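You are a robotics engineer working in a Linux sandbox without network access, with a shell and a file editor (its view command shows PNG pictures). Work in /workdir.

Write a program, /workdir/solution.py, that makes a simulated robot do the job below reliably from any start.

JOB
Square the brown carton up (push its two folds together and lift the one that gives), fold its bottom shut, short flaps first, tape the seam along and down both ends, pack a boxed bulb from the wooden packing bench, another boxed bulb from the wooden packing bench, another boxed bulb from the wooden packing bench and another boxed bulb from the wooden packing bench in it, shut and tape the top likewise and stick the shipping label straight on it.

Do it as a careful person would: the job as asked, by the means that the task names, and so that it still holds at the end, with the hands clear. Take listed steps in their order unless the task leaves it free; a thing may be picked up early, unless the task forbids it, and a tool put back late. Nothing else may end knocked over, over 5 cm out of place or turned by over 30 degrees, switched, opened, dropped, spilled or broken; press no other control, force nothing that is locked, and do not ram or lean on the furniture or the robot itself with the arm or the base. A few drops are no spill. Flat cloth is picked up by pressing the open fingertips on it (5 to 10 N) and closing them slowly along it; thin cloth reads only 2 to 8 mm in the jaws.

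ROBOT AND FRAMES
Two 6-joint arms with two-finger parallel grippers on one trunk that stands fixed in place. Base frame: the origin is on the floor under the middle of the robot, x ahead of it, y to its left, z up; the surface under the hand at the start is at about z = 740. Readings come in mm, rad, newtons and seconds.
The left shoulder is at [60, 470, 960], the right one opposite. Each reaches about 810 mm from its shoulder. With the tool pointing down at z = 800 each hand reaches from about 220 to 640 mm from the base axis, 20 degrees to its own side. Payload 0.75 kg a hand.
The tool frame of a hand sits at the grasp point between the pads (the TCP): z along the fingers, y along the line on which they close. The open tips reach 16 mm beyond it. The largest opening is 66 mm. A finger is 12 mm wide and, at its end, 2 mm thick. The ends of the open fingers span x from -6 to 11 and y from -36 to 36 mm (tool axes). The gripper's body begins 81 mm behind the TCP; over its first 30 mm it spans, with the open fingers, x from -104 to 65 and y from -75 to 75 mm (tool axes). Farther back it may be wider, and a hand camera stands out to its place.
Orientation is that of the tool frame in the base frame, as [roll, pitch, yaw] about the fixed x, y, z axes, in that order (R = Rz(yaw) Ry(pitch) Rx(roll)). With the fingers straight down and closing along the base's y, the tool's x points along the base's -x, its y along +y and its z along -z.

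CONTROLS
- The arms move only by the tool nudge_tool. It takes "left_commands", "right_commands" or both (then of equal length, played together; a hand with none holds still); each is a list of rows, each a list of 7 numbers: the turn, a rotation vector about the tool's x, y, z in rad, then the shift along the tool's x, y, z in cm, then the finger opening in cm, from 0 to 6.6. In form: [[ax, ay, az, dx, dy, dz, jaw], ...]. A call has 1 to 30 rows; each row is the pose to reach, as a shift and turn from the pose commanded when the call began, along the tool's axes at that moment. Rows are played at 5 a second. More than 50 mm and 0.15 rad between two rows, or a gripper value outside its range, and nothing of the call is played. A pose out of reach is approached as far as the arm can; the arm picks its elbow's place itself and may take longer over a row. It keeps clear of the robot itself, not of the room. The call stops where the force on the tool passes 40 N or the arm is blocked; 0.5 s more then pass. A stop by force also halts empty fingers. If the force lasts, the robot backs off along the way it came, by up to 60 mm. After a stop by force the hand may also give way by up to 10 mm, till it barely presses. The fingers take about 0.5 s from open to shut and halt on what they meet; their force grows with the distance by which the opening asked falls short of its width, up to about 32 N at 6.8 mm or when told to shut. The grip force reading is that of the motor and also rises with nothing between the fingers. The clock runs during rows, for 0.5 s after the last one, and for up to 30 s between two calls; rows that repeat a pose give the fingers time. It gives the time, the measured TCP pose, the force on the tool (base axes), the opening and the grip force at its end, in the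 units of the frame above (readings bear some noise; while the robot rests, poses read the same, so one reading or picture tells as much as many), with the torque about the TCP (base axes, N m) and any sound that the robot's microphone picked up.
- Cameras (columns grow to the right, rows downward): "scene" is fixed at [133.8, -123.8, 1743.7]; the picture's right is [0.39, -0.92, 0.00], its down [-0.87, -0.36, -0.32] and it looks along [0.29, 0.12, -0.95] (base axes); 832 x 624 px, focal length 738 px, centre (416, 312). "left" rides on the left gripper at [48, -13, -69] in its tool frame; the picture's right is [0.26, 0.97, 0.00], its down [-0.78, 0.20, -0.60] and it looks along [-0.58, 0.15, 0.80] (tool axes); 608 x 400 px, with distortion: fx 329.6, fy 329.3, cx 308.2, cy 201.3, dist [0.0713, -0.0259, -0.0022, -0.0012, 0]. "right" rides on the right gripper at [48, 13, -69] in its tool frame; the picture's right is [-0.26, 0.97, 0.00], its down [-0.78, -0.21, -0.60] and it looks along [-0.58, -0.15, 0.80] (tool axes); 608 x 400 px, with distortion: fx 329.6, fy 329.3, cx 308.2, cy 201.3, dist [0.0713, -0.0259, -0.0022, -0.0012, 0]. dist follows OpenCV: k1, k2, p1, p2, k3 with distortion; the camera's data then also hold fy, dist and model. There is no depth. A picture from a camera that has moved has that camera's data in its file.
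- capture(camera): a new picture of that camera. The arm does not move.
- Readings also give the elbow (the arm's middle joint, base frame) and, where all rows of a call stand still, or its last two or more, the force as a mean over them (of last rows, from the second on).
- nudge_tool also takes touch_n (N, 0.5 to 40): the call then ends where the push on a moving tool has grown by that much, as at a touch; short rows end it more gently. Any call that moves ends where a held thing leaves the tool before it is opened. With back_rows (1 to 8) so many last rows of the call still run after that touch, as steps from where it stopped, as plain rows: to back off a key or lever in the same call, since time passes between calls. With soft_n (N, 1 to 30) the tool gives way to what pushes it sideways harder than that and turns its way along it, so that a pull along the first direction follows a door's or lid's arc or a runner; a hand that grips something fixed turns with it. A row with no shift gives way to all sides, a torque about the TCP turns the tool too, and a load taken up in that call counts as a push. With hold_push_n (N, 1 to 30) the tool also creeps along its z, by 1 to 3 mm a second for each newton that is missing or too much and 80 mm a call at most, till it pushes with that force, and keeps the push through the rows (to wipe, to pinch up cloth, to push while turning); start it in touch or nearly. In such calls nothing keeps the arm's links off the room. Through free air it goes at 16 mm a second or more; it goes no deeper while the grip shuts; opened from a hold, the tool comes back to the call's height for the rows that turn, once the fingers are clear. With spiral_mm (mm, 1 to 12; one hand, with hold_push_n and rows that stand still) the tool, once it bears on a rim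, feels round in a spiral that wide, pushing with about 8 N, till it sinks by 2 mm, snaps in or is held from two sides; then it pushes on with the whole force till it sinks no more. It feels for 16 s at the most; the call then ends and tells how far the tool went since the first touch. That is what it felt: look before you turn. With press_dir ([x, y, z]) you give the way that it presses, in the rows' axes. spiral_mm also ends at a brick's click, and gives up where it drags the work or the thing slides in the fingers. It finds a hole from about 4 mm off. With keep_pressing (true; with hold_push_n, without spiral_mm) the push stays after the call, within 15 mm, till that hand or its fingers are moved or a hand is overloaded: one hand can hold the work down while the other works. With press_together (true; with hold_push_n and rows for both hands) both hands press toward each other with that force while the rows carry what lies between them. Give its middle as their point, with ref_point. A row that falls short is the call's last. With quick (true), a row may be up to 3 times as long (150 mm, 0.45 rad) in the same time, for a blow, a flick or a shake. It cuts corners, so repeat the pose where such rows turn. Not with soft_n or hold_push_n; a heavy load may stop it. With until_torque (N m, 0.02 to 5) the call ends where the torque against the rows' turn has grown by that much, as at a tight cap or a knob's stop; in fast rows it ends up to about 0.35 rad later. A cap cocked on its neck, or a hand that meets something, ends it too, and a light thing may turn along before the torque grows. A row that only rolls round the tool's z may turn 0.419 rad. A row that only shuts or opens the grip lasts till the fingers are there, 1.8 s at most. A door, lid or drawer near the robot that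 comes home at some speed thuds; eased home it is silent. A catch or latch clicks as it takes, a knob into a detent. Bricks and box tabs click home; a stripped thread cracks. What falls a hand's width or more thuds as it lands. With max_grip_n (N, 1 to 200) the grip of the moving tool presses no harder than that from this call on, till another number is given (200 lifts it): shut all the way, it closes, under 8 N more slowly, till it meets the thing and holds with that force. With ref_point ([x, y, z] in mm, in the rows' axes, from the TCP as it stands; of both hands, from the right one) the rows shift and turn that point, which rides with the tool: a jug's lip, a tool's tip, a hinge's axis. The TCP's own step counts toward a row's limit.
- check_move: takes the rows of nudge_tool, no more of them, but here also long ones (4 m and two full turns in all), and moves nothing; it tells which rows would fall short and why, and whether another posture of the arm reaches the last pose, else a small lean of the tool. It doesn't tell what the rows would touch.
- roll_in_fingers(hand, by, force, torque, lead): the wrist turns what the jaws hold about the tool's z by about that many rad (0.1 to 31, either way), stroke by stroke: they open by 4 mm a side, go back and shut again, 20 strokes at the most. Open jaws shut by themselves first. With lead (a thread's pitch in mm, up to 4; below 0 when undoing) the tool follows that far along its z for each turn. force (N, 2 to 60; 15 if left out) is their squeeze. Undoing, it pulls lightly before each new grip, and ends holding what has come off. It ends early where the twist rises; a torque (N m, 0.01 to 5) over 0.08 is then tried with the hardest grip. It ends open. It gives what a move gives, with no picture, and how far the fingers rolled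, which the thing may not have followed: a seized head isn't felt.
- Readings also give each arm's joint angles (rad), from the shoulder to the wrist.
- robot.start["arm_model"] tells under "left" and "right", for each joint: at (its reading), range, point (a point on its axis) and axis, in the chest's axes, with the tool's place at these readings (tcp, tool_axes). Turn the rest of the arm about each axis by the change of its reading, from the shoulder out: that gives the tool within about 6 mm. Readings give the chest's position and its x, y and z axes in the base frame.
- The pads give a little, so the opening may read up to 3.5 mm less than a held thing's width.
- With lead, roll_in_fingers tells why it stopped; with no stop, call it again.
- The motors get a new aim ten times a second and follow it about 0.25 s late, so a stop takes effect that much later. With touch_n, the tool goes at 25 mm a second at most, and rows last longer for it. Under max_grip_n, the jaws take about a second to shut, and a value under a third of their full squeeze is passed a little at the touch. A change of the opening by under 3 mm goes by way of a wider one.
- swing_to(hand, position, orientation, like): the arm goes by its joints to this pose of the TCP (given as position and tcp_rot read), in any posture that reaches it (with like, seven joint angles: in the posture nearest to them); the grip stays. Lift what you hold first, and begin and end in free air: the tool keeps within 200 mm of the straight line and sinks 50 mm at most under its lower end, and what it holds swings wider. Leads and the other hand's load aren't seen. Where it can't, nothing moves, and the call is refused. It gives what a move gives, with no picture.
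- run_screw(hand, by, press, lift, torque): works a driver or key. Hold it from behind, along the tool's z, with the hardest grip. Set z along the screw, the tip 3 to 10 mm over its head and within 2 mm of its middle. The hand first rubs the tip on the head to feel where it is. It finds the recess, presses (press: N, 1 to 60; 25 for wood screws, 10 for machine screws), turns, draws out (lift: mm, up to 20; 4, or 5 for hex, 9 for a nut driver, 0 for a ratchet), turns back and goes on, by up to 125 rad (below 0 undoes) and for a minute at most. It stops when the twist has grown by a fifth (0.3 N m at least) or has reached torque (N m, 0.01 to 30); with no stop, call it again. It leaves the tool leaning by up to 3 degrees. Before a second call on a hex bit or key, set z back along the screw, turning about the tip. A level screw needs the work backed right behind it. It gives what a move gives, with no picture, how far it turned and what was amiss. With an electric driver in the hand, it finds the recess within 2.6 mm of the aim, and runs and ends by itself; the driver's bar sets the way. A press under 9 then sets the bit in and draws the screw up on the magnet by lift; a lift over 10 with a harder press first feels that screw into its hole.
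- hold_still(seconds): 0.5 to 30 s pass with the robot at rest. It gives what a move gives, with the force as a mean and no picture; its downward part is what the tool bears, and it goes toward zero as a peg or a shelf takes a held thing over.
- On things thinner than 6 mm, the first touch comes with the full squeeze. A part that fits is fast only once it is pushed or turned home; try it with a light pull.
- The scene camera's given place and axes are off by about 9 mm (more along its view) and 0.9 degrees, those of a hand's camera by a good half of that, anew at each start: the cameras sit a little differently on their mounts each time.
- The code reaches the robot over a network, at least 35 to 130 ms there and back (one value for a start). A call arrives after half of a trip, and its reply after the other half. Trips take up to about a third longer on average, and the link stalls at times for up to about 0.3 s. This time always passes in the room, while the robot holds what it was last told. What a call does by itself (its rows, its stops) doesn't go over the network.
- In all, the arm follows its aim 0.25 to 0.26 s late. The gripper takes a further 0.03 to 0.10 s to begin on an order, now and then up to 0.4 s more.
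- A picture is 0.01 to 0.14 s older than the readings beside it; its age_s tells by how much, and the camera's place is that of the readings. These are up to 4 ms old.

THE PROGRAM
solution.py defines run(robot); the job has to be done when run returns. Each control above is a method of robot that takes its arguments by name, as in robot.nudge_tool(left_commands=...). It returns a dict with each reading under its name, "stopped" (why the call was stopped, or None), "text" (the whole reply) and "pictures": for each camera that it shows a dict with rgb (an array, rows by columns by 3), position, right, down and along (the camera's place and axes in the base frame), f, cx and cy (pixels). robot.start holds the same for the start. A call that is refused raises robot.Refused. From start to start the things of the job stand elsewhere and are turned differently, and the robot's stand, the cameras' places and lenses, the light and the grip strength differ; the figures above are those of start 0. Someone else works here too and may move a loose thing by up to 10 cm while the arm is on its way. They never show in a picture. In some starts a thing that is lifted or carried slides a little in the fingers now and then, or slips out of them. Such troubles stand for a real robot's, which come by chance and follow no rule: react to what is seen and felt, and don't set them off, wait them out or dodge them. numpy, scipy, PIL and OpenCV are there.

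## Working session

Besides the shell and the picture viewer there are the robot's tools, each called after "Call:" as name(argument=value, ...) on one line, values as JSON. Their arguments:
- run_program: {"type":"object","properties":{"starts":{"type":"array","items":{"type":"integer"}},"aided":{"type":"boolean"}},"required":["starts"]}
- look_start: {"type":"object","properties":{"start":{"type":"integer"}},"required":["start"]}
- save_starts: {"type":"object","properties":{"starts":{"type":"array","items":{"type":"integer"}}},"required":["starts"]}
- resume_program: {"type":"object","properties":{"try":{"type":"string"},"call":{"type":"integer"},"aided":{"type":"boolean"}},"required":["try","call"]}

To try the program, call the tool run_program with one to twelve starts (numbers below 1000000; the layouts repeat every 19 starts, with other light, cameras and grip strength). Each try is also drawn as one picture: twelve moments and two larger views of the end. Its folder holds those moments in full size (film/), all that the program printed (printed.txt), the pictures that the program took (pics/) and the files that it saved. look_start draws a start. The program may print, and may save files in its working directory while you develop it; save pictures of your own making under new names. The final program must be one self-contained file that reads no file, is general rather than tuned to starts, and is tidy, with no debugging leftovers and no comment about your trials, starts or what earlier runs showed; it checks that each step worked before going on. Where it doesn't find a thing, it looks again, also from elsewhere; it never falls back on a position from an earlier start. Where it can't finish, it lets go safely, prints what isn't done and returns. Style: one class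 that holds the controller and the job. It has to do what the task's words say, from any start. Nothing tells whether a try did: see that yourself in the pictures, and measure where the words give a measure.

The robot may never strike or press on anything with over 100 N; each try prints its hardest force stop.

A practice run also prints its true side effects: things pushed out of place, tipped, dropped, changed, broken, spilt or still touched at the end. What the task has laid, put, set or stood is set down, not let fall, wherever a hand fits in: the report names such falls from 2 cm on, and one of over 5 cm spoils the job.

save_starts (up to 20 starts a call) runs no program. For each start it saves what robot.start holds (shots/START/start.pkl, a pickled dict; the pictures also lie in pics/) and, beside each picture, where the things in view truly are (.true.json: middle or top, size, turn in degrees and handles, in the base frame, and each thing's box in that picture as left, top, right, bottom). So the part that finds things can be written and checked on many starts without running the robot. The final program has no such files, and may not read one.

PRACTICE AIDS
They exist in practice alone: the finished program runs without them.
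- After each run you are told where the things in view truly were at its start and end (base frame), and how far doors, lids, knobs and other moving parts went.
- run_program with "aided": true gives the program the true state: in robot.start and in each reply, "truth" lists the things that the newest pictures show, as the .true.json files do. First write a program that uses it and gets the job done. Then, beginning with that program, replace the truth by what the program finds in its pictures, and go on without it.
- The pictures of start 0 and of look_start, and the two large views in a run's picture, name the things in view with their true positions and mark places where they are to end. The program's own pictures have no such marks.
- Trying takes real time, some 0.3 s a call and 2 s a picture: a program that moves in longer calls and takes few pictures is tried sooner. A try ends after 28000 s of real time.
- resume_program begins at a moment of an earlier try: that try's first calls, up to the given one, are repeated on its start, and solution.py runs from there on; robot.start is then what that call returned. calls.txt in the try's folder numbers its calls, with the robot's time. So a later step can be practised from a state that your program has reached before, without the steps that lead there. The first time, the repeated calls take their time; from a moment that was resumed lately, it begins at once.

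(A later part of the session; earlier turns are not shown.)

```bash
cd /workdir/src; cat a_head.py b_ctrl.py
```

```text
"""Set up a folding carton with two arms, pack four boxed bulbs, tape it and label it.

Lengths are in mm, forces in N. Poses are 4 x 4 matrices in the base frame. Joint angles are
in rad, other angles in degrees.
"""
from copy import copy
from functools import partial
from itertools import product
from types import SimpleNamespace

import cv2
import numpy as np
from scipy.spatial.transform import Rotation

X, Y, Z = np.eye(3)
HANDS = ("left", "right")
CAMERAS = (*HANDS, "scene")
SIDE = {"left": 1, "right": -1}

# The arms: links, joint ranges, and how the soft joints give way.
LINKS = np.array([[0, 0, 0], [59.55, 0, 300], [0, 0, 200], [0, 0, 100], [0, 0, 104.7], [0, 0, 95]])
JOINT_LOW = np.array([-3.054, -1.815, 0.035, -3.054, -1.832, -3.054])
JOINT_HIGH = np.array([3.054, 1.221, 3.106, 3.054, 2.199, 3.054])
STIFFNESS = np.array([68, 265, 200, 36, 65, 12.0])  # N m / rad
FRICTION = np.array([3, 11, 7.5, 4, 4, 3]) / 1000  # rad by which a joint trails its aim
SAG = np.array([0, 15, 12, 80, 25, 0]) / 1000  # rad for each m of gravity's lever
FINGERTIP = 16
OPEN = 66

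# Where the hand cameras sit on the tools; the pictures' data give the same.
CAMERA_AT = np.array([48, -13, -69])
CAMERA_AXES = np.array([[0.26, 0.97, 0], [-0.78, 0.2, -0.6], [-0.58, 0.15, 0.8]])

# Joint angles from which each hand's camera surveys the bench.
SURVEY = np.array([[0.65, 0.04, 1.67, -0.03, 1.64, -0.39], [0.56, -0.39, 2.42, 0.28, 0.53, -1.62],
                   [1.2, 0.39, 1.55, -0.88, 1.05, -1.8], [1.0, 0.78, 0.78, 0.0, 1.55, -0.59],
                   [1.07, 0.65, 0.73, 0.08, 1.92, 0.25], [0.67, 0.07, 2.22, 1.67, 0.94, -0.08],
                   [-0.14, 0.39, 1.84, 0.82, 1.88, -0.92], [-0.2, -0.06, 2.27, 1.49, 1.03, 2.05]])

# How far off things may be (mm and rad): six joints and a mount, one picture, a thing on the bench.
ERROR_SPREAD = {hand: np.array([0.018, 0.005, 0.006, 0.05, 0.02, 0.035, 3, 3, 7, 0.007, 0.007, 0.007]) for hand in HANDS}
ERROR_SPREAD["scene"] = np.array([0, 0, 0, 0, 0, 0, 6, 6, 14, 0.012, 0.012, 0.012])
POSE_SLACK = np.array([1, 1, 1, 0.0035, 0.0035, 0.0035])
FLAT = (40, 40, 0, 0, 0, 0.3)
KNOWN = (4, 4, 0, 0, 0, 0.06)
EDGE_NOISE = 2.5  # pixels
CLEAR_EDGE = 0.04  # change of brightness for each pixel
DIRECTIONS = 12
WHITE, BROWN, RED, DARK = range(DIRECTIONS, DIRECTIONS + 4)

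# The things. A carton's frame lies in the middle of its walls: y along the seam, z up.
BENCH = 740
HALF = np.array([80, 120, 56])
FLAP = 80
CARD = 3.5
BULB = np.array([44, 24, 24])
GUN_WEIGHT = 3.7
GUN_MASS_CENTRE = np.array([-105, 50, 0])  # from the roller: x to the nose, y to the roll's side
GUN_PLATE = [(x, y, -32) for x, y in ((-184, 16), (-49, 2), (-5, -10), (1, 1), (-82, 71), (-185, 70), (-184, 16))]
ROLLER_RADIUS = 11.5
GUN_HANG = 68
HANDLE_PLAY = 6.3  # how far a push on the roller turns the handle in the fingers
TOP = 58  # the shut flaps' outer face
FLOOR = -50  # the inner face of the shut bottom
TAPE_LEG = 55
FEEDER = 75
LABEL = np.array([57, 38])
LABEL_ACROSS = 35
LABEL_PINCH = 12
LABEL_PITCH = 28

TRIES = 5

# Forces.
SQUEEZE = 8
WALL_PRESS = 6
TOP_PRESS = 9
HOLD_PRESS = 14
LOOSE_GRIPS = 9, 6.5, 12  # these let the gun's handle swivel between the pads
FIRM_GRIP = 24


class Mishap(Exception):
    """A step did not go as it should."""


def unit(v):
    return np.asarray(v, float) / np.linalg.norm(v)


def sin(degrees):
    return np.sin(np.radians(degrees))


def cos(degrees):
    return np.cos(np.radians(degrees))


def from_rotvec(v):
    return cv2.Rodrigues(np.asarray(v, float))[0]


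def to_rotvec(R):
    return Rotation.from_matrix(R).as_rotvec()


def turn(axis, degrees):
    return from_rotvec(unit(axis) * np.radians(degrees))


def aim(z, x):
    """The rotation with this z axis and its x axis as near to x as can be."""
    z = unit(z)
    x = unit(x - z * (x @ z))
    return np.column_stack([x, np.cross(z, x), z])


DOWN = aim(-Z, -X)


def pose(p=(0, 0, 0), R=np.eye(3)):
    T = np.eye(4)
    T[:3, :3], T[:3, 3] = R, p
    return T


def flat(x, y, z, yaw):
    return pose([x, y, z], turn(Z, yaw))


def yaw_of(T):
    return np.degrees(np.arctan2(-T[0, 1], T[1, 1]))


def wrap(angle, period=360):
    return (angle + period / 2) % period - period / 2


def inverse(T):
    return pose(-T[:3, :3].T @ T[:3, 3], T[:3, :3].T)


def place(T, points):
    return np.asarray(points, float) @ T[:3, :3].T + T[:3, 3]


def shifted(T, by):
    return pose(T[:3, 3] + by, T[:3, :3])


def apart(A, B):
    """Distance and angle (rad) between two poses."""
    return np.linalg.norm(A[:3, 3] - B[:3, 3]), np.linalg.norm(to_rotvec(A[:3, :3].T @ B[:3, :3]))


def gap_between(A, B):
    """The shift and turn, in A's axes, that take A to B."""
    D = inverse(A) @ B
    return np.r_[D[:3, 3], to_rotvec(D[:3, :3])]


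def blend(A, B, t):
    R = A[:3, :3] @ from_rotvec(to_rotvec(A[:3, :3].T @ B[:3, :3]) * t)
    return pose(A[:3, 3] + (B[:3, 3] - A[:3, 3]) * t, R)


def tips_at(point, R):
    """The tool pose that has the middle of the fingertips at this point."""
    return pose(np.asarray(point, float) - FINGERTIP * R[:, 2], R)


def goal(T, force=(0, 0, 0), jaw=None, point=None):
    """A tool pose, the force that the tool exerts there (at point, else the TCP), and the jaw."""
    lever = np.zeros(3) if point is None else (point - T[:3, 3]) / 1000
    return T, np.r_[force, np.cross(lever, force)], jaw


def forward(hand, q):
    """The tool pose at these joint angles, and each joint's place and axis."""
    roll = -SIDE[hand] * Z
    T = pose([60, 470 * SIDE[hand], 960])
    points, axes = [], []
    for angle, axis, link in zip(q, (roll, Y, Y, roll, Y, roll), LINKS):
        points.append(T[:3, 3])
        axes.append(T[:3, :3] @ axis)
        R = from_rotvec(axis * angle)
        T = T @ pose(R @ link, R)
    return T, np.array(points), np.array(axes)


def solve(hand, T, margin=0.0):
    """The joint angles for a tool pose, with the wrist bent forward; None if out of reach."""
    side = SIDE[hand]
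    wrist = T[:3, 3] - LINKS[4:, 2].sum() * T[:3, 2] - [60, 470 * side, 960]
    upper, fore, crank = np.linalg.norm(LINKS[1]), 300, np.arctan2(LINKS[1, 0], LINKS[1, 2])
    bend = (wrist @ wrist - upper ** 2 - fore ** 2) / (2 * upper * fore)
    if abs(bend) > 1:
        return None
    bend, heading = np.arccos(bend), np.arctan2(wrist[1], wrist[0])
    lift = np.arctan2(np.hypot(*wrist[:2]), wrist[2]) - crank
    lift -= np.arctan2(fore * np.sin(bend), upper + fore * np.cos(bend))
    M = (from_rotvec(Z * heading) @ from_rotvec(Y * (lift + bend + crank))).T @ T[:3, :3]
    q = np.array([-side * heading, lift, bend + crank, -side * np.arctan2(M[1, 2], M[0, 2]),
                  np.arccos(np.clip(M[2, 2], -1, 1)), -side * np.arctan2(M[2, 1], -M[2, 0])])
    fits = (q > JOINT_LOW + margin).all() and (q < JOINT_HIGH - margin).all()
    return q if fits and bend > 2 * margin and q[4] > margin else None


def camera_on(hand):
    """The pose of a hand's camera in its tool frame."""
    mirror = np.array([1, SIDE[hand], 1])
    return pose(CAMERA_AT * mirror, aim(CAMERA_AXES[2] * mirror, CAMERA_AXES[0] * mirror * SIDE[hand]))


def viewpoint(hand, eye, target):
    """A tool pose in reach that puts the camera at eye, looking at target, as level as can be."""
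    level = aim(target - eye, np.cross(Z, target - eye))
    for roll in sorted(range(-180, 180, 15), key=abs):
        T = pose(eye, level @ turn(Z, roll)) @ inverse(camera_on(hand))
        if solve(hand, T, 0.1) is not None:
            return T
    raise Mishap("a viewpoint is out of reach")


def hand_outline(jaw):
    """Points on the fingers, the rail, the mount and the camera of a hand, in its tool frame."""
    fingers = [[x, side * (jaw / 2 + 2 + min(0.42 * back, 25)), FINGERTIP - back]
               for back in range(0, 97, 12) for side in (1, -1) for x in (-6, min(6 + 0.34 * back, 30))]
    rail = product((-35, 35), range(-75, 76, 30), (-81, -105))
    return np.array([*fingers, *rail, *product((-104, -70, 65), (-28, 28), (-95, -135)), [65, 0, -69]])


def clearance(points, boxes):
    """How far these points stay from boxes, each a pose and its half size."""
    gaps = np.vstack([np.abs(place(inverse(T), points)) - half for T, half in boxes])
    return (np.linalg.norm(np.maximum(gaps, 0), axis=1) + np.minimum(gaps.max(1), 0)).min()


def bulb_grasp(lean, back):
    """The tool's pose in a bulb's frame: leaning along the bulb, and back from its middle that way."""
    return pose([-back, 0, BULB[2] - 7], aim(X * sin(lean) - Z * cos(lean), X))


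def gun_grasp(hang, along=0, below=0):
    """The tool's pose in the gun's frame when the nose hangs down from the fingers by this angle.

    along and below tell how far the fingers have crept over the handle.
    """
    return pose([-218 + along, 34, -11 - below], turn(Y, -hang) @ aim(-Z, X)) @ pose(-9 * Z)


class Packer:
    """The controller of both arms and the job."""

    def __init__(self, robot):
        self.robot = robot
        self.reply = robot.start
        self.error = {c: np.zeros(12) for c in CAMERAS}  # true minus read: six joints, then the mount
        self.on_tool = {}  # where the readings put each hand's camera
        self.fingers = {}  # the pixels that a hand's open fingers cover
        self.slack = {h: np.zeros(6) for h in HANDS}  # the side from which friction holds each joint
        self.load = {h: None for h in HANDS}  # weight and centre of what a hand carries
        self.jaw = {h: OPEN for h in HANDS}
        self.sent, self.target, self.angles = {}, {}, {}
        self.heard = []
        self.again = False  # whether the step in hand has gone wrong before
        self.folds = None  # the carton's shear and flaps; None while it is a flat blank
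        self.doubts = []  # the states that the carton may still be in, if it was not seen since
        self.taken_from = None  # where the left hand took the bulb that it holds
        self.gun_home = None
        self.has_label = False
        self.label_twist = 0  # of the hand against the label, where the arm would not reach otherwise
        for camera in HANDS:
            self.on_tool[camera] = inverse(self.read_pose(camera)) @ given_pose(robot.start["pictures"][camera])

    # ------------------------------------------------------------------ the arms

    def read_pose(self, hand):
        R = Rotation.from_euler("xyz", self.reply[hand + "_tcp_rot"]).as_matrix()
        return pose(self.reply[hand + "_position"], R)

    def read_angles(self, hand):
        q = solve(hand, self.read_pose(hand))
        return np.delete(self.reply[hand + "_joint angles"], 2) if q is None else q

    def tool(self, hand):
        """Where the tool truly is."""
        return forward(hand, self.read_angles(hand) + self.error[hand][:6])[0]

    def aimed(self, hand):
        return self.target[hand][0]

    def miss(self, hand):
        """How far the tool stands from where it was aimed."""
        return (self.tool(hand) - self.aimed(hand))[:3, 3]

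    def opening(self, hand):
        return self.reply[hand + "_opening"]

    def synchronise(self, hand):
        """Command the pose in which the arm stands, so that the commanded pose is known again."""
        q = self.read_angles(hand) + self.error[hand][:6]
        self.angles[hand], self.slack[hand] = q, np.zeros(6)
        self.target[hand] = goal(forward(hand, q)[0])
        self.sent[hand] = T = self.command(hand, q, np.zeros(6))
        self.reply = self.robot.swing_to(
            hand=hand, position=T[:3, 3].tolist(), like=list(self.reply[hand + "_joint angles"]),
            orientation=Rotation.from_matrix(T[:3, :3]).as_euler("xyz").tolist())

    def command(self, hand, q, wrench):
        """The pose to command so that the soft joints come to q and the tool exerts the wrench."""
        T, points, axes = forward(hand, q)
        if self.load[hand] is not None:
            weight, centre = self.load[hand]
            wrench = wrench + goal(T, weight * Z, point=place(T, centre))[1]
        torque = np.cross(axes, T[:3, 3] - points) @ wrench[:3] / 1000 + axes @ wrench[3:]
        lever = np.zeros(6)
        for mass, joints in ((points[2], 2), (points[4], 4), (place(T, -100 * Z), 6)):
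            lever[:joints] += (np.cross(mass - points, -Z) * axes).sum(1)[:joints] / 1000
        self.slack[hand] = np.clip(self.slack[hand] + (q - self.angles[hand]) / 0.004, -1, 1)
        self.angles[hand] = q
        lead = torque / STIFFNESS + FRICTION * self.slack[hand] - SAG * lever
        return forward(hand, q - self.error[hand][:6] + lead)[0]

    def play(self, steps, **options):
        """Play steps, each a goal for every moving hand, five a second."""
        hands = list(steps[0])
        angles = [{h: solve(h, step[h][0]) for h in hands} for step in steps]
        if any(q is None for step in angles for q in step.values()):
            raise Mishap("a pose is out of reach")
        rows, last = [], self.sent
        for step, q in zip(steps, angles):
            poses = {h: self.command(h, q[h], step[h][1]) for h in hands}
            self.target.update(step)
            self.jaw.update({h: step[h][2] for h in hands if step[h][2] is not None})
            count = int(max(max(np.divide(apart(last[h], poses[h]), (48, 0.145))) for h in hands)) + 1
            rows += [{h: (blend(last[h], poses[h], (k + 1) / count), self.jaw[h]) for h in hands}
                     for k in range(count)]
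            last = poses
        for first in range(0, len(rows), 30):
            if not self.send(rows[first:first + 30], options):
                for hand in hands:
                    self.synchronise(hand)
                raise Mishap("the arm was stopped")

    def send(self, rows, options):
        commands = {}
        for hand in rows[0]:
            steps = [(inverse(self.sent[hand]) @ row[hand][0], row[hand][1]) for row in rows]
            commands[hand + "_commands"] = [
                np.r_[to_rotvec(D[:3, :3]), D[:3, 3] / 10, jaw / 10].tolist() for D, jaw in steps]
            self.sent[hand] = rows[-1][hand][0]
        self.reply = self.robot.nudge_tool(**commands, **options)
        self.heard += [line for line in self.reply["text"].splitlines() if "heard: " in line]
        return not self.reply["stopped"] and "hand out of reach" not in self.reply["text"]

    def follow(self, waypoints, speed=170, spin=0.55, **options):
        """Go in straight lines through waypoints, each a pose or goal for every moving hand."""
        steps, last = [], self.target
        for waypoint in waypoints:
            goals = {h: g if isinstance(g, tuple) else goal(g) for h, g in waypoint.items()}
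            seconds = max(max(*np.divide(apart(last[h][0], g[0]), (speed, spin)),
                              np.linalg.norm(g[1][:3] - last[h][1][:3]) / 15) for h, g in goals.items())
            count = max(1, int(np.ceil(seconds * 5)))
            steps += [{h: (blend(last[h][0], T, t), last[h][1] + (wrench - last[h][1]) * t, jaw)
                       for h, (T, wrench, jaw) in goals.items()} for t in np.arange(1, count + 1) / count]
            last = goals
        return self.play(steps, **options)

    def move(self, hand, *goals, **options):
        return self.follow([{hand: g} for g in goals], **options)

    def together(self, *makers, **options):
        """Move both hands; each maker gives the next goal of a hand."""
        return self.follow([{h: make(h) for h in HANDS} for make in makers], **options)

    def swing(self, poses, jaw=None, pace=1):
        """Take hands to their poses joint by joint, through free air."""
        ends = {h: solve(h, T) for h, T in poses.items()}
        if any(q is None for q in ends.values()):
            raise Mishap("a pose is out of reach")
        count = max(2, int(max(np.abs(q - self.angles[h]).max() for h, q in ends.items()) / 0.15))
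        return self.follow([{h: goal(forward(h, self.angles[h] + (q - self.angles[h]) * t)[0], jaw=jaw)
                             for h, q in ends.items()} for t in np.arange(1, count + 1) / count],
                           speed=230 * pace, spin=0.7 * pace)

    def press_down(self, hand, on_surface, force):
        """Press on a level surface. The arm's push falls short by as much as the hand sinks, so follow it."""
        up = 0
        self.move(hand, on_surface(0, 0), speed=45)
        for attempt in range(3):
            self.move(hand, on_surface(up, force), speed=30)
            if self.miss(hand)[2] > -1:
                return
            up += self.miss(hand)[2]

    def grip(self, hand, jaw, force=200):
        self.play([{hand: (*self.target[hand][:2], jaw)}] * 3, max_grip_n=force)
        return self.opening(hand)

    def wait(self, seconds):
        self.reply = self.robot.hold_still(seconds=seconds)
```

```bash
cd /workdir/src; cat a_shapes.py
```

```text
# ---------------------------------------------------------------------- what the things look like
# A shape is a list of parallelograms, whose sides show as edges and which hide what lies behind
# them, and a list of spots, each a point and the colour that it has.

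def sheet(x0, x1, y0, y1, z=0):
    return np.array([[x0, y0, z], [x1, y0, z], [x1, y1, z], [x0, y1, z]], float)


def lines(*points):
    return [np.array([a, b, b, a], float) for a, b in zip(points, points[1:])]


def circle(x, y, z, radius):
    return lines(*[[x + radius * cos(a), y + radius * sin(a), z] for a in range(0, 361, 20 if radius > 20 else 45)])


def block(half, middle=(0, 0, 0)):
    return [np.roll(sheet(-1, 1, -1, 1, side), axis, 1) * half + middle for axis in range(3) for side in (-1, 1)]


def spots(colour, xs, ys, z):
    return [(x, y, z, colour) for x in xs for y in ys]


def bench_shape():
    return lines([0, -800, 0], [0, 0, 0], [400, 0, 0]), spots(BROWN, (10, 20), range(-300, 0, 29), 0)


def blank_shape():
    half = (lines([0, 200.5, 5], [55, 200.5, 5]) + lines([57, 197, 7], [132, 197, 7])
            + lines([132.5, 195, 9], [132.5, 43, 11], [57, 43, 11.5])
            + lines([57, 37, 12.5], [136.5, 37, 12.5], [136.5, -197, 12], [57, -197, 12])
            + lines([55, -201.5, 10], [0, -201.5, 10]))
    return half + [quad * [-1, 1, 1] for quad in half], spots(BROWN, (-125, -60, 60, 125), range(-185, 186, 74), 10)


def carton_shape(shear, bottom, *top):
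    """The walls and flaps. top tells how far the near, far, right and left flaps are folded in."""
    quads = []
    for (axis, side), folded in zip(product((0, 1), (-1, 1)), top):
        out, along = side * np.eye(3)[axis], np.eye(3)[1 - axis]
        middle, crease = out * (HALF[axis] + CARD / 2), HALF[2] - 4 * axis
        quads.append(middle + sheet(-1, 1, -1, 1) @ [along * (HALF[1 - axis] + 1), Z * crease, out])
        for up, angle in ((Z, folded), (-Z, bottom)):
            reach = FLAP * (up * cos(angle) - out * sin(angle))
            hinge = middle + up * (crease + CARD / 2 * sin(angle)) - out * CARD / 2 * sin(angle)
            quads.append(hinge + sheet(-1, 1, 0, 1) @ [along * (HALF[1 - axis] - 3), reach, out])
    return np.array(quads) @ [[cos(shear), sin(shear), 0], Y, Z], []


def bulb_shape():
    around = spots(BROWN, (-52, 52), (-16, 0, 16), -24) + spots(BROWN, range(-36, 37, 24), (-31, 31), -24)
    return block(BULB - 0.3), around + spots(WHITE, range(-18, 19, 9), range(-20, 21, 10), 24)


def standing_bulb_shape():
    around = [(44, y, z, BROWN) for y, z in product((-31, -10, 10, 31), repeat=2) if 31 in (abs(y), abs(z))]
    return block(BULB - 0.3), around + [(-44, y, z, WHITE) for y, z in product(range(-18, 19, 9), repeat=2)]


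def label_shape(ground=DARK):
    around = spots(ground, range(-25, 66, 15), (-48, 48), -2) + spots(ground, (67,), (-30, -10, 10, 30), -2)
    return [sheet(-57, 57, -38, 38)], around + spots(WHITE, range(-50, 51, 20), (-33, -11, 11, 33), 0)


def gun_shape():
    roll = circle(-104.5, 60.7, 24.3, 54.3) + circle(-104.5, 60.7, 25, 38.3) + circle(0, 0, 25, 10.5)
    red = spots(RED, (-124, -104, -84), (40, 60, 80), 26) + spots(RED, range(-285, -170, 12), (34,), 15)
    return roll + block([64.5, 9.7, 14.4], [-228.5, 34, 0]), red


def overturned_gun_shape():
    colours = spots(RED, range(-285, -195, 12), (34,), -15) + spots(WHITE, range(-170, -79, 18), (25, 55), -29)
    return lines(*GUN_PLATE) + block([47, 9.7, 14.4], [-246, 34, 0]), colours


def gun_thing(T, spread=FLAT):
    return thing(gun_shape if T[2, 2] > 0 else overturned_gun_shape, T, spread)


def held_gun_shape(*grasp):
    """The gun in the tool's frame."""
    T = inverse(gun_grasp(*grasp))
    quads, red = map(np.array, gun_shape())
    return place(T, quads), np.c_[place(T, red[:, :3]), red[:, 3]]


def thing(shape, T, spread=FLAT, more=()):
    """A shape at about this pose. spread tells how far off that may be, and its further measures."""
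    return SimpleNamespace(shape=shape, guess=T, more=np.array(more, float), spread=np.array(spread, float),
                           change=np.zeros(len(spread)))


def on_end(bulb):
    return bulb[2, 0] < -0.5


def bulb_thing(T, spread=FLAT):
    return thing(standing_bulb_shape if on_end(T) else bulb_shape, T, spread)


def pose_of(thing, change=None):
    change = thing.change if change is None else change
    return pose(thing.guess[:3, 3] + change[:3], from_rotvec(change[3:6]) @ thing.guess[:3, :3])


def outline(thing, change=None):
    """A thing's parallelograms and spots in the base frame."""
    change = thing.change if change is None else change
    quads, colours = thing.shape(*thing.more + change[6:])
    T, colours = pose_of(thing, change), np.reshape(colours, (-1, 4))
    return place(T, quads), np.c_[place(T, colours[:, :3]), colours[:, 3]]


def edge_samples(quads, spacing):
    """Points along all sides, each as the numbers of two corners and its share of the way between."""
    corners = quads.reshape(-1, 3)
    first = np.arange(len(corners))
    second = first - first % 4 + (first + 1) % 4
    once = np.unique(np.round(corners[first] + corners[second], 1), axis=0, return_index=True)[1]
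    counts = np.round(np.linalg.norm(corners[first] - corners[second], axis=1)[once] / spacing + 0.3).astype(int)
    shares = np.concatenate([(np.arange(count) + 0.5) / max(count, 1) for count in counts])
    return np.repeat(first[once], counts), np.repeat(second[once], counts), shares[:, None]


def unhidden(points, eye, quads):
    """Which points have none of the parallelograms between themselves and the eye."""
    sides = quads[:, [1, 3]] - quads[:, :1]
    normals = np.cross(sides[:, 0], sides[:, 1])
    solid = np.linalg.norm(normals, axis=1) > 1
    sides, origins, normals = sides[solid], quads[solid, 0], normals[solid]
    normals /= np.linalg.norm(normals, axis=1)[:, None]
    height, eye_height = ((points[:, None] - origins) * normals).sum(2), ((eye - origins) * normals).sum(1)
    share = height / (height - eye_height + 1e-9)
    hits = points[:, None] + share[..., None] * (eye - points)[:, None] - origins
    inside = (np.abs(np.einsum("pqi,qij->pqj", hits, np.linalg.pinv(sides)) - 0.5) < 0.5).all(2)
    return ~(inside & (height * np.sign(eye_height) < -1.5)).any(1)


# ---------------------------------------------------------------------- pictures

def given_pose(data):
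    return pose(data["position"], aim(data["along"], np.array(data["right"])))


def develop(picture):
    """Work out where a picture has edges of each direction, and each colour."""
    tone = cv2.GaussianBlur(picture.rgb.astype(np.float32), (0, 0), 0.9)
    across, down = (cv2.Sobel(tone, cv2.CV_32F, k, 1 - k) / 8 / (tone + 30) for k in (1, 0))
    layers = []
    for angle in np.arange(DIRECTIONS) * 180 / DIRECTIONS:
        c, s = np.float32(cos(angle)), np.float32(sin(angle))
        edge = np.linalg.norm(across * c + down * s, axis=2) - 1.5 * np.linalg.norm(down * c - across * s, axis=2)
        edge = cv2.dilate(np.clip(edge / CLEAR_EDGE, 0, 1) * picture.free, np.ones((3, 3)))
        layers.append(cv2.GaussianBlur(edge, (0, 0), 1.2) - cv2.blur(edge, (21, 21)))
    red, green, blue = np.moveaxis(tone + 1, 2, 0)
    light = np.percentile(red[picture.free], 75)
    colours = ((blue > 0.66 * red) & (red > 0.75 * light),
               (blue < 0.66 * red) & (green > 0.6 * red) & (red > 40),
               (green < 0.62 * red) & (blue > 0.7 * green) & (red > 60),
               (red < 0.55 * light) & (blue > 0.9 * red))
    layers += [cv2.blur(colour.astype(np.float32), (3, 3)) - 0.5 for colour in colours]
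    picture.tone, picture.layers = tone, (np.array(layers) * picture.free * 100).astype(np.int8)
    return picture


def pixels(picture, points):
    """Where points, given in the camera's frame, appear in the picture."""
    return points[..., :2] / np.maximum(points[..., 2:], 1) * picture.focus + picture.centre


def read(picture, image, at, *layer):
    """The image's values at these pixels. Its rim stands for all that lies outside."""
    column, row = (np.clip(at[..., k] + 0.5, 0, picture.free.shape[1 - k] - 1).astype(int) for k in (0, 1))
    return image[(*layer, row, column)]


def in_view(picture, quads, blinds, spacing):
    """The points along the edges, whether the picture can show them, and the way across each edge."""
    first, second, share = edge_samples(quads, spacing)
    corners = quads.reshape(-1, 3)
    points = corners[first] * (1 - share) + corners[second] * share
    seen = place(inverse(picture.pose), [points, points + 0.01 * (corners[second] - corners[first])])
    along = np.diff(pixels(picture, seen), axis=0)[0] + 1e-9
    across = along[:, ::-1] * [1, -1] / np.linalg.norm(along, axis=1)[:, None]
    shown = unhidden(points, picture.pose[:3, 3], blinds) & (seen[0, :, 2] > 40)
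    return (first[shown], second[shown], share[shown]), points[shown], across[shown]


def agreement(picture, outlines, moves):
    """How well the picture shows the outlines after each of these moves, and of how many points."""
    quads, colours = (np.vstack(part) for part in zip(*outlines))
    _, points, across = in_view(picture, quads, quads, 12)
    colours = colours[unhidden(colours[:, :3], picture.pose[:3, 3], quads)]
    direction = np.round(np.arctan2(across[:, 1], across[:, 0]) / np.pi * DIRECTIONS) % DIRECTIONS
    layer = np.r_[direction, colours[:, 3]].astype(int)
    points = np.vstack([np.r_[points, colours[:, :3]].T, np.ones(len(layer))]).astype(np.float32)
    views = (inverse(picture.pose) @ moves)[:, :3].astype(np.float32)
    return np.concatenate([read(picture, picture.layers, pixels(picture, (some @ points).transpose(0, 2, 1)), layer).sum(1)
                           for some in np.array_split(views, len(views) // 500 + 1)]) / 100


def squares(rows, misses, weights):
    """These rows' part in the normal equations of a weighted least-squares fit."""
    return (rows.T * weights ** 2) @ np.c_[rows, misses]


def colour_share(picture, item):
    """What share of a thing's spots has the right colour in the picture."""
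    quads, colours = outline(item)
    colours = colours[unhidden(colours[:, :3], picture.pose[:3, 3], quads)]
    at = pixels(picture, place(inverse(picture.pose), colours[:, :3]))
    matches = read(picture, picture.layers, at, colours[:, 3].astype(int)) > 0
    return matches.sum() / max(read(picture, picture.free, at).sum(), 1)


def nearest_edges(picture, at, across, width):
    """For each pixel, how far across the likeliest edge lies, and how clear it is (0 to 1)."""
    steps = np.arange(-width - 2, width + 3)
    strip = steps[:, None, None] * across[:, None, None] + [[-2], [0], [2]] * (across[:, ::-1] * [1, -1])[:, None, None]
    grid = (at[:, None, None] + strip).reshape(len(at), -1, 2).astype(np.float32)
    profile = cv2.remap(picture.tone, grid, None, cv2.INTER_LINEAR).reshape(len(at), -1, 3, 3).mean(2)
    slope = np.linalg.norm((profile[:, 2:] - profile[:, :-2]) / (profile.mean(1, keepdims=True) + 30), axis=2) / 2
    before, here, after = slope[:, :-2], slope[:, 1:-1], slope[:, 2:]
    clear = np.clip(here / CLEAR_EDGE - 0.2, 0, 1) * (here >= before) * (here > after)
    clear *= read(picture, picture.free, grid[:, 7:-6:3])
    best = np.arange(len(at)), np.argmax(clear * here ** 0.3 * np.exp(-(steps[2:-2] / width) ** 2), axis=1)
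    peak = steps[2:-2] + np.clip((after - before) / (2 * (2 * here - before - after) + 1e-9), -0.5, 0.5)
    return peak[best], clear[best]
```

```bash
cd /workdir/src; cat c_see.py g_main.py
```

```text
    # ------------------------------------------------------------------ seeing

    def picture_from(self, camera, data):
        focus, centre = np.float32([data["f"], data.get("fy", data["f"])]), np.float32([data["cx"], data["cy"]]) - 0.5
        lens = np.array([[focus[0], 0, centre[0]], [0, focus[1], centre[1]], [0, 0, 1]])
        rgb, whole = (cv2.undistort(np.asarray(image, np.uint8), lens, np.array(data.get("dist", np.zeros(5)), float))
                      for image in (data["rgb"], np.ones(np.shape(data["rgb"])[:2])))
        picture = SimpleNamespace(camera=camera, rgb=rgb, focus=focus, centre=centre, given=given_pose(data))
        if camera in HANDS:
            angles = solve(camera, picture.given @ inverse(self.on_tool[camera]))
            picture.angles = self.read_angles(camera) if angles is None else angles
        picture.pose = self.camera_pose(picture, self.error[camera])
        if camera == "scene":
            for part in self.arm_parts():
                cv2.fillConvexPoly(whole, cv2.convexHull(np.int32(pixels(picture, place(inverse(picture.pose), part)))), 0)
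        picture.free = (cv2.erode(whole, np.ones((9, 9)), borderValue=0) > 0) & ~self.fingers.get(camera, np.False_)
        return picture

    def arm_parts(self):
        """Points around each link and hand."""
        cube = 32 * np.array(list(product((-1, 1), repeat=3)))
        for hand in HANDS:
            T, joints, _ = forward(hand, self.read_angles(hand) + self.error[hand][:6])
            yield from (np.r_[a + cube, b + cube] for a, b in zip(joints[1:], joints[2:]))
            yield place(T, hand_outline(OPEN))

    def capture(self, camera):
        return self.picture_from(camera, self.robot.capture(camera=camera)["pictures"][camera])

    def look(self, *cameras):
        self.wait(0.5)
        return [develop(self.capture(camera)) for camera in cameras]

    def camera_pose(self, picture, error):
        """Where a picture was taken from, given the errors of the arm's joints and of the mount."""
        mount = pose(error[6:9], from_rotvec(error[9:]))
        if picture.camera not in HANDS:
            return picture.given @ mount
        return forward(picture.camera, picture.angles + error[:6])[0] @ self.on_tool[picture.camera] @ mount

    def search(self, item, pictures, reach, turns, step=4):
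        """Try a thing at every shift and turn; return the best places with their scores, best first."""
        shifts = np.array(list(product(*[np.arange(-far, far + 1, step) for far in reach], [0])))
        moves = np.tile(np.eye(4), (len(shifts), 1, 1))
        moves[:, :3, 3] = shifts
        turned = [item.change + np.radians(angle) * np.eye(len(item.change))[5] for angle in turns]
        scores = np.array([sum(agreement(picture, [outline(item, change)], moves) for picture in pictures)
                           for change in turned])
        peaks = np.argsort(-scores.max(0))[:1000]
        return [(scores[:, k].max(), shifted(pose_of(item, turned[scores[:, k].argmax()]), shifts[k])) for k in peaks]

    def align(self, picture, things, far):
        """Turn the pose of a picture, by up to far, till it shows the things where they are."""
        outlines = [outline(item) for item in things]
        for tilt, roll in ((np.arange(-far, far + 0.1, 0.5), np.arange(-far, far + 0.1, 1.5)), (np.arange(-0.8, 0.9, 0.2),) * 2):
            turns = np.tile(np.eye(4), (len(tilt) ** 2 * len(roll), 1, 1))
            turns[:, :3, :3] = Rotation.from_rotvec(list(product(tilt, tilt, roll)), degrees=True).as_matrix()
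            best = np.argmax(agreement(picture, outlines, picture.pose @ turns @ inverse(picture.pose)))
            picture.pose = picture.pose @ inverse(turns[best])

    def adjust(self, things, pictures, widths=(8, 6, 4, 3, 2, 2), calibrate=False):
        """Move the things and the pictures' poses till the edges fit, and with calibrate the errors too.

        Each thing is told how many of its points the pictures can show, and what share of them fits.
        """
        states = [item.change for item in things] + [self.error[camera] for camera in CAMERAS]
        spreads = [item.spread for item in things] + [ERROR_SPREAD[camera] * calibrate for camera in CAMERAS]
        spread = np.concatenate(spreads + [POSE_SLACK] * len(pictures))
        starts = np.cumsum([0] + [len(state) for state in states] + [6] * len(pictures))
        columns = [slice(a, b) for a, b in zip(starts, starts[1:])]
        for width in widths:
            shapes = [outline(item)[0] for item in things]
            slopes = [np.array([outline(item, item.change + 1e-4 * step)[0] - quads for step in np.eye(len(item.change))])
                      .reshape(len(item.change), -1, 3) / 1e-4 for item, quads in zip(things, shapes)]
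            prior = np.concatenate(states) / np.maximum(np.concatenate(spreads), 1e-9) * (np.concatenate(spreads) > 0)
            sums = squares(np.eye(len(prior), len(spread)), -prior, np.ones(len(prior)))
            tally = np.zeros((len(things), 2))
            for picture, own in zip(pictures, columns[len(states):]):
                for k, quads in enumerate(shapes):
                    (first, second, share), points, across = in_view(picture, quads, np.vstack(shapes), 8)
                    seen = place(inverse(picture.pose), points)
                    free = read(picture, picture.free, pixels(picture, seen))
                    if not free.any():
                        continue
                    miss, clear = nearest_edges(picture, pixels(picture, seen), across, width)
                    tally[k] += free.sum(), (free & (clear > 0.1) & (np.abs(miss) < 1.6)).sum()
                    pull = np.c_[across * picture.focus, -(across * picture.focus * seen[:, :2]).sum(1) / seen[:, 2]]
                    pull /= seen[:, 2:]
                    motion = slopes[k][:, first] * (1 - share) + slopes[k][:, second] * share
                    row = np.zeros((len(points), len(spread)))
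                    row[:, columns[k]] = (motion * (pull @ picture.pose[:3, :3].T)).sum(2).T
                    row[:, own] = -np.c_[pull, np.cross(seen, pull)]
                    weight = free * np.sqrt(clear / (1 + (miss / max(width / 3, 1)) ** 2)) / EDGE_NOISE
                    sums += squares(row * spread, miss, weight)
                error = self.error[picture.camera]
                gaps = np.array([gap_between(picture.pose, self.camera_pose(picture, error + step))
                                 for step in np.r_[np.zeros((1, 12)), 1e-4 * np.eye(12)]])
                row = np.zeros((6, len(spread)))
                row[:, own] = np.eye(6)
                row[:, columns[len(things) + CAMERAS.index(picture.camera)]] = (gaps[0] - gaps[1:]).T / 1e-4
                weight = 1 / POSE_SLACK / np.sqrt(1 + calibrate * ((gaps[0] / POSE_SLACK) ** 2).sum() / 25)
                sums += squares(row * spread, gaps[0], weight)
            step = np.linalg.solve(sums[:, :-1], sums[:, -1]) * spread
            for state, own in zip(states, columns):
                state += step[own]
            for picture, own in zip(pictures, columns[len(states):]):
                picture.pose = picture.pose @ pose(step[own][:3], from_rotvec(step[own][3:]))
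        for item, (count, hits) in zip(things, tally):
            item.count, item.fit = count, hits / max(count, 1)

    def find_bulbs(self, pictures, count, standing=False):
        """The places on the bench that look most like a boxed bulb that lies, or else stands on end."""
        places = self.search(bulb_thing(pose([430, 150, BENCH + BULB[2]])), pictures, (200, 300), range(0, 180, 8))
        if standing:
            places += self.search(bulb_thing(pose([430, 150, BENCH + BULB[0]], turn(Y, 90))), pictures, (200, 300), range(0, 90, 9))
        bulbs = []
        for score, T in sorted(places, key=lambda scored: -scored[0]):
            ends = place(T, [-30 * X, 0 * X, 30 * X])
            if len(bulbs) < count + 6 and all(clearance(ends, [(bulb.guess, BULB)]) > 16 for bulb in bulbs):
                bulbs.append(bulb_thing(T))
                self.adjust(bulbs[-1:], [copy(picture) for picture in pictures], (5, 4, 3, 2, 2))
                bulbs[-1].merit = bulbs[-1].fit ** 2 * score
        return sorted(bulbs, key=lambda bulb: -bulb.merit)[:count]

    def best_place(self, shape, middle, pictures, reach, turns):
        return thing(shape, self.search(thing(shape, pose(middle)), pictures, reach, turns)[0][1])

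    def calibrate(self, scene, close):
        """Fit the arms' and the cameras' errors to the survey's pictures; return the things in them."""
        for hand in HANDS:
            brightest = np.max([picture.rgb.max(2) for picture in close if picture.camera == hand], axis=0)
            self.fingers[hand] = cv2.dilate((brightest < 110).astype(np.uint8), np.ones((9, 9))) > 0
        for picture in scene + close:
            picture.free &= ~self.fingers.get(picture.camera, np.False_)
            develop(picture)
        things = [self.best_place(blank_shape, (410, -230, BENCH), scene, (120, 200), np.arange(-36, 37, 1.5)),
                  self.best_place(label_shape, (620, 150, BENCH + FEEDER), scene, (140, 200), range(-45, 46, 5)),
                  *self.find_bulbs(scene, 4)]
        self.adjust(things, scene, (4, 3, 2))
        for picture in close:
            self.align(picture, things, 7.5)
        self.adjust(things, scene + close, (6, 6, 6, 6, 5, 4, 3, 3), calibrate=True)
        for picture in scene + close:
            picture.pose = self.camera_pose(picture, self.error[picture.camera])
            self.align(picture, things, 1.5)
        things[2:] = [self.best_place(bench_shape, (265, 400, BENCH), scene + close, (80, 140), np.arange(-2, 2.1, 0.5)),
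                      *self.find_bulbs(scene[:1] + close[::2], 4)]
        self.adjust(things, scene + close, (6, 5, 4, 4, 3, 3, 3, 3, 2, 2, 2, 2), calibrate=True)
        return things

    def survey(self):
        """Calibrate the arms and the cameras on the things on the bench, and note where those lie."""
        for hand in HANDS:
            self.synchronise(hand)
        self.park()
        scene, close = [self.capture("scene")], []
        for hand in HANDS:
            for q in SURVEY:
                self.swing({hand: forward(hand, q)[0]}, OPEN)
                self.wait(0.5)
                close.append(self.capture(hand))
            scene.append(self.capture("scene"))
            self.park(hand)
        things = self.calibrate(scene, close)
        for hand in HANDS:
            self.synchronise(hand)
        if things[0].fit < 0.75 or things[1].fit < 0.6:
            self.error, self.fingers = {c: np.zeros(12) for c in CAMERAS}, {}
            raise Mishap("the pictures do not agree")
        self.blank, self.label, corner, *bulbs = map(pose_of, things)
        self.near_edge, self.left_end = corner[:2, 3]
        self.bulbs = dict(enumerate(sorted(bulbs, key=lambda T: -T[1, 3])))

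    def scan(self, item, pictures, index, values):
        """Set one of a thing's further measures to the value that suits the pictures best."""
        changes = np.tile(item.change, (len(values), 1))
        changes[:, 6 + index] = values - item.more[index]
        scores = [sum(agreement(picture, [outline(item, change)], np.eye(4)[None])[0] for picture in pictures)
                  for change in changes]
        item.change = changes[np.argmax(scores - 0.08 * np.abs(changes[:, 6 + index]))]

    def likeliest(self, item, pictures):
        """A thing's place near where it is expected, or farther off if it shows much better there."""
        near = self.search(item, pictures, (20, 20), range(-6, 7, 2))[0]
        far = self.search(item, pictures, (120, 120), range(-39, 40, 3))[0]
        return far[1] if far[0] > max(1.2 * near[0] + 6, 28) else near[1]

    def locate(self, item, pictures):
        """Fit a thing to pictures from some way off."""
        item.guess = self.likeliest(item, pictures)
        for index in np.flatnonzero(item.spread[6:] > 10):
            self.scan(item, pictures, index, np.arange(max(item.more[index] - 60, -45), 91, 3))
        self.adjust([item], pictures, (5, 4, 3, 3, 2, 2))
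        return item

    def confirm(self, item, hand, turns=range(-6, 7, 2)):
        """Just before a hand takes hold, fit a thing once more from close by; return its pose."""
        picture, = self.look(hand)
        fitted = [thing(item.shape, self.search(item, [picture], (far, far), turns, 1.5)[0][1], item.spread) for far in (6, 15, 27)]
        for each in fitted:
            self.adjust([each], [picture], (5, 4, 3, 3, 2))
        best = max(fitted, key=lambda each: each.fit - apart(item.guess, each.guess)[0] / 400)
        if best.fit < 0.66 or colour_share(picture, best) < 0.72 or apart(item.guess, best.guess)[0] > 20:
            raise Mishap("it is not where it was")
        return pose_of(best)

    def unmoved(self):
        """Make sure that the carton has not been moved while the hands were on their way."""
        item = self.carton_thing()
        if apart(self.likeliest(item, self.look("scene")), item.guess)[0] > 14:
            raise Mishap("the carton is not where it was")

    def watch(self, target, hands=HANDS, attempt=0):
        """Draw the hands back to either side, their cameras on the target; elsewhere for later attempts."""
        eyes = {h: np.r_[target[:2] + [-50 - 25 * attempt, (370 - 45 * attempt) * SIDE[h]], 1100 + 20 * attempt] for h in hands}
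        self.swing({h: viewpoint(h, np.clip(eye, [200, -620, 0], [430, 620, 2000]), target) for h, eye in eyes.items()}, OPEN)
        return self.look(*hands, "scene")

    def find(self, items, hands=HANDS):
        """Look for a thing that is in one of several states, the likeliest first; later on, far and wide."""
        for attempt in range(3):
            pictures = self.watch(items[0].guess[:3, 3], hands, attempt)
            guesses = [self.search(item, pictures, (180, 240), range(-88, 89, 4), 6)[0][1] if attempt == 1 else item.guess
                       for item in items]
            fitted = [self.locate(thing(item.shape, T, item.spread, item.more), pictures) for item, T in zip(items, guesses)]
            best = max(fitted, key=lambda item: item.fit + 0.03 * (item is fitted[0]))
            if best.fit > 0.6:
                self.pictures = pictures
                return best
        raise Mishap("it is not to be seen")

    def carton_thing(self):
        """The carton as it should be now. Only a standing carton's upper flaps are in doubt."""
        if self.folds is None:
            return thing(blank_shape, self.blank)
        standing = self.carton[2, 2] > 0.5
        flaps = [25 * (standing and angle < 90) for angle in self.folds[2:]]
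        return thing(carton_shape, self.carton, (*FLAT, 4 * (self.folds[1] < 90 and min(self.folds[2:]) < 90), 0, *flaps), self.folds)

    def find_carton(self, *earlier):
        """Find the carton as it should be now, or else in one of its earlier states."""
        found = self.find([self.carton_thing(), *earlier], ["right"] if self.has_label else HANDS)
        if found.shape is blank_shape:
            self.blank, self.folds = pose_of(found), None
        else:
            self.carton, self.folds = pose_of(found), found.more + found.change[6:]
            self.folds[2:] = 90 if min(self.folds[2:4]) > 72 else np.minimum(self.folds[2:], 89)

    def look_for_bulbs(self):
        """Find anew all the bulbs that are not packed yet."""
        pictures = self.watch(np.array([400, 150, BENCH]), ["left"]) + self.watch(np.array([400, 280, BENCH]), ["left"], 2)[:1]
        found = self.find_bulbs(pictures, len(self.bulbs), standing=True)
        for index in sorted(self.bulbs, key=lambda k: min(apart(self.bulbs[k], bulb.guess)[0] for bulb in found)):
            nearest = np.argmin([apart(self.bulbs[index], bulb.guess)[0] for bulb in found])
            self.bulbs[index] = pose_of(found.pop(nearest))

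    def find_gun(self):
        """Find the tape gun on the right half of the bench, lying on either face."""
        pictures = []
        for eye in ((320, -500, 1100), (410, -600, 1080), (250, -620, 1050)):
            self.swing({"right": viewpoint("right", np.array(eye), np.array([450, -530, BENCH]))}, OPEN)
            pictures += self.look("right")
            for side in (0, 180):
                gun = gun_thing(pose([540, -560, BENCH + 29], turn(X, side)))
                gun.guess = self.search(gun, pictures[-2:], (320, 290), range(0, 360, 4), 5)[0][1]
                self.adjust([gun], pictures)
                if gun.fit > 0.65 and gun.count > 60 and colour_share(pictures[-1], gun) > 0.7:
                    return pose_of(gun)
        raise Mishap("the tape gun is not to be seen")

    def measure_gun(self):
        """See with the left camera how the gun sits in the right hand's fingers; tell if that worked."""
        picture, = self.look("left")
        hangs, slides, below = np.arange(20, 121), np.arange(-76, 31, 2), -10 - place(self.held, 9 * Z)[2]
        scores = np.array([agreement(picture, [outline(thing(gun_shape, T))], np.array([pose(-by * T[:3, 0]) for by in slides]))
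                           for T in (self.tool("right") @ inverse(gun_grasp(hang, 0, below)) for hang in hangs)])
        row, column = np.unravel_index(scores.argmax(), scores.shape)
        gun = thing(held_gun_shape, self.tool("right"), (4, 4, 4, 0, 0, 0, 20, 4, 1.5), (hangs[row], -2, below))
        gun.change[7] = slides[column] + 2
        self.adjust([gun], [picture], (8, 6, 5, 4, 3, 3, 2, 2))
        if gun.fit > 0.62:
            self.held = gun_grasp(*gun.more + gun.change[6:])
        return gun.fit > 0.62

    def gun_has_slid(self):
        """Whether the right camera misses the red handle's end behind the fingers."""
        red, green, _ = self.look("right")[0].tone[330:385, 230:380].T + 1
        return np.percentile(green / red, 15) > 0.68

    def tape_shows(self):
        """Whether the newest pictures show tape along the seam and down both ends."""
        end = HALF[1] + CARD
        quads = outline(self.carton_thing())[0]
        for y, z in ((-end, TOP - 30), (-90, TOP + 1), (0, TOP + 1), (90, TOP + 1), (end, TOP - 30)):
            points = place(self.carton, [[x, y, z] for x in (-8, 8, -50, 50)])
            tints = []
            for picture in self.pictures:
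                at = pixels(picture, place(inverse(picture.pose), points))
                if (read(picture, picture.free, at) & unhidden(points, picture.pose[:3, 3], quads)).all():
                    red, green, _ = read(picture, picture.tone, at).T + 1
                    tints.append(min((green / red)[:2]) / min((green / red)[2:]))
            if tints and min(tints) > 0.955:
                return False
        return True

    def put_label_on(self):
        if not self.has_label:
            self.take_label()
        self.stick_label()

    def label_shows(self):
        """Whether the newest pictures show the label lying straight on the carton."""
        label = self.locate(thing(partial(label_shape, BROWN), shifted(self.label_spot(), Z)), self.pictures)
        return label.fit > 0.6 and np.less(apart(pose_of(label), self.label_spot()), (25, 0.17)).all()

    # ------------------------------------------------------------------ getting clear

    def draw_back(self, hand, height=1050):
        """Take a hand back along its fingers, then up, as far as it reaches."""
        way = [self.aimed(hand)]
        for step in [5 * Z - 15 * way[0][:3, 2]] * 2 + [20 * Z] * 20:
            if way[-1][2, 3] < height and solve(hand, shifted(way[-1], step), 0.05) is not None:
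                way.append(shifted(way[-1], step))
        self.move(hand, *way, speed=100)

    def return_bulb(self):
        if self.taken_from is not None and self.opening("left") > 42:
            self.draw_back("left", 1000)
            self.set_down(self.taken_from)

    def return_gun(self):
        if self.load["right"] is not None and self.opening("right") > 14:
            if np.linalg.norm((self.aimed("right") - self.carton)[:2, 3]) < 300:
                self.draw_back("right", 1150)
            self.put_gun_back()

    def let_go(self, hand):
        self.load[hand] = self.taken_from = None
        if hand == "right" or not self.has_label:
            self.grip(hand, OPEN)
        self.draw_back(hand)

    def retreat(self):
        """Put back what the hands hold and get them clear, as far as that goes."""
        for part in (partial(self.synchronise, "left"), self.return_bulb, partial(self.let_go, "left"),
                     partial(self.synchronise, "right"), self.return_gun, partial(self.let_go, "right"), self.park):
            try:
                part()
            except (Mishap, self.robot.Refused) as mishap:
                print("Getting clear:", mishap)

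    # ------------------------------------------------------------------ the job

    def bring(self, where):
        """Move the carton to the place for a step, unless it is about there."""
        for attempt in range(2):
            if self.folds is None:
                now, spot, go = self.blank, self.blank_spot(), self.drag_blank
            else:
                now, spot = self.carton, where(self.carton[2, 3] - BENCH) @ pose(R=self.carton_level())
                go = partial(self.shift_carton, spot)
            if np.less(apart(now, spot), (35, 0.2) if self.folds is None else (18, 0.09)).all():
                return
            self.doubts = [self.carton_thing()]
            go()
            self.see_carton()

    def see_carton(self):
        self.find_carton(*self.doubts)
        self.doubts = []

    def work(self, where, act, done):
        """Do a step on the carton at its place, and see whether it worked."""
        if self.doubts:
            self.see_carton()
            if done():
                return
        if where and not self.has_label:
            self.bring(where)
        self.doubts = [self.carton_thing()]
        act()
        self.see_carton()
        if not done():
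            raise Mishap("the pictures show that it did not work")

    def turn_upright(self):
        """Take the carton's taped side as its bottom from here on."""
        self.carton, self.folds = self.carton @ pose(R=turn(Y, 180)), np.array([0.0, 90, 0, 0, 0, 0])

    def steps(self):
        """The job as a list of what is to be done and how."""
        def step(what, where, act, done):
            return what, partial(self.work, where, act, done)

        def roll(what, where, above, up):
            return step(what, where, partial(self.roll_carton, HALF[2] + FLAP, above), lambda: self.carton[:3, 2] @ up > 0.7)

        def close(side):
            fold, work = f"fold the {side} shut", self.work_spot
            return [step(fold, work, partial(self.crease_flap, -1), lambda: self.folds[2] > 18 and min(self.folds[4:]) > 35),
                    step(fold, work, partial(self.crease_flap, 1), lambda: self.folds[3] > 18),
                    step(fold, work, self.press_flaps, lambda: min(self.folds[2:]) > 38),
                    step(f"tape the {side}", self.station, self.tape, lambda: min(self.folds[2:]) == 90 and self.tape_shows())]

        quarters = (-1, 1), (-1, -1), (1, 1), (1, -1)
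        return [("find the things", self.survey),
                *[("move the bulbs out of the way", partial(self.clear_bulb, index)) for index in range(4)],
                step("square the carton up", self.blank_spot, self.square, lambda: self.folds is not None),
                roll("stand the carton on end", None, HALF[2] + FLAP, Z),
                *close("bottom"),
                roll("turn the carton over", self.work_spot, TOP, X),
                roll("turn the carton over", self.work_spot, TOP, -Z),
                ("turn the carton over", self.turn_upright),
                step("open the top", self.work_spot, self.spread_flaps, lambda: max(self.folds[2:4]) < -8),
                *[step(f"pack bulb {index + 1}", self.work_spot, partial(self.pack_bulb, index, *quarter),
                       lambda index=index: index not in self.bulbs) for index, quarter in enumerate(quarters)],
                *close("top"),
                ("put the tape gun back", self.tidy_gun),
                step("stick the label on", self.station, self.put_label_on, self.label_shows)]

    def attempt(self, what, step):
        """Do a step; after a mishap get clear and try again. Tell whether it is done."""
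        for attempt in range(TRIES):
            self.again = attempt > 0
            try:
                step()
                return True
            except (Mishap, self.robot.Refused) as mishap:
                print(f"Trying to {what}: {mishap}")
                self.retreat()
        return False

    def run(self):
        steps = self.steps()
        for number, (what, step) in enumerate(steps):
            if not self.attempt(what, step):
                print("Not done:", "; ".join(dict.fromkeys(what for what, _ in steps[number:])))
                return
        print("The carton is packed, taped and labelled.")
```

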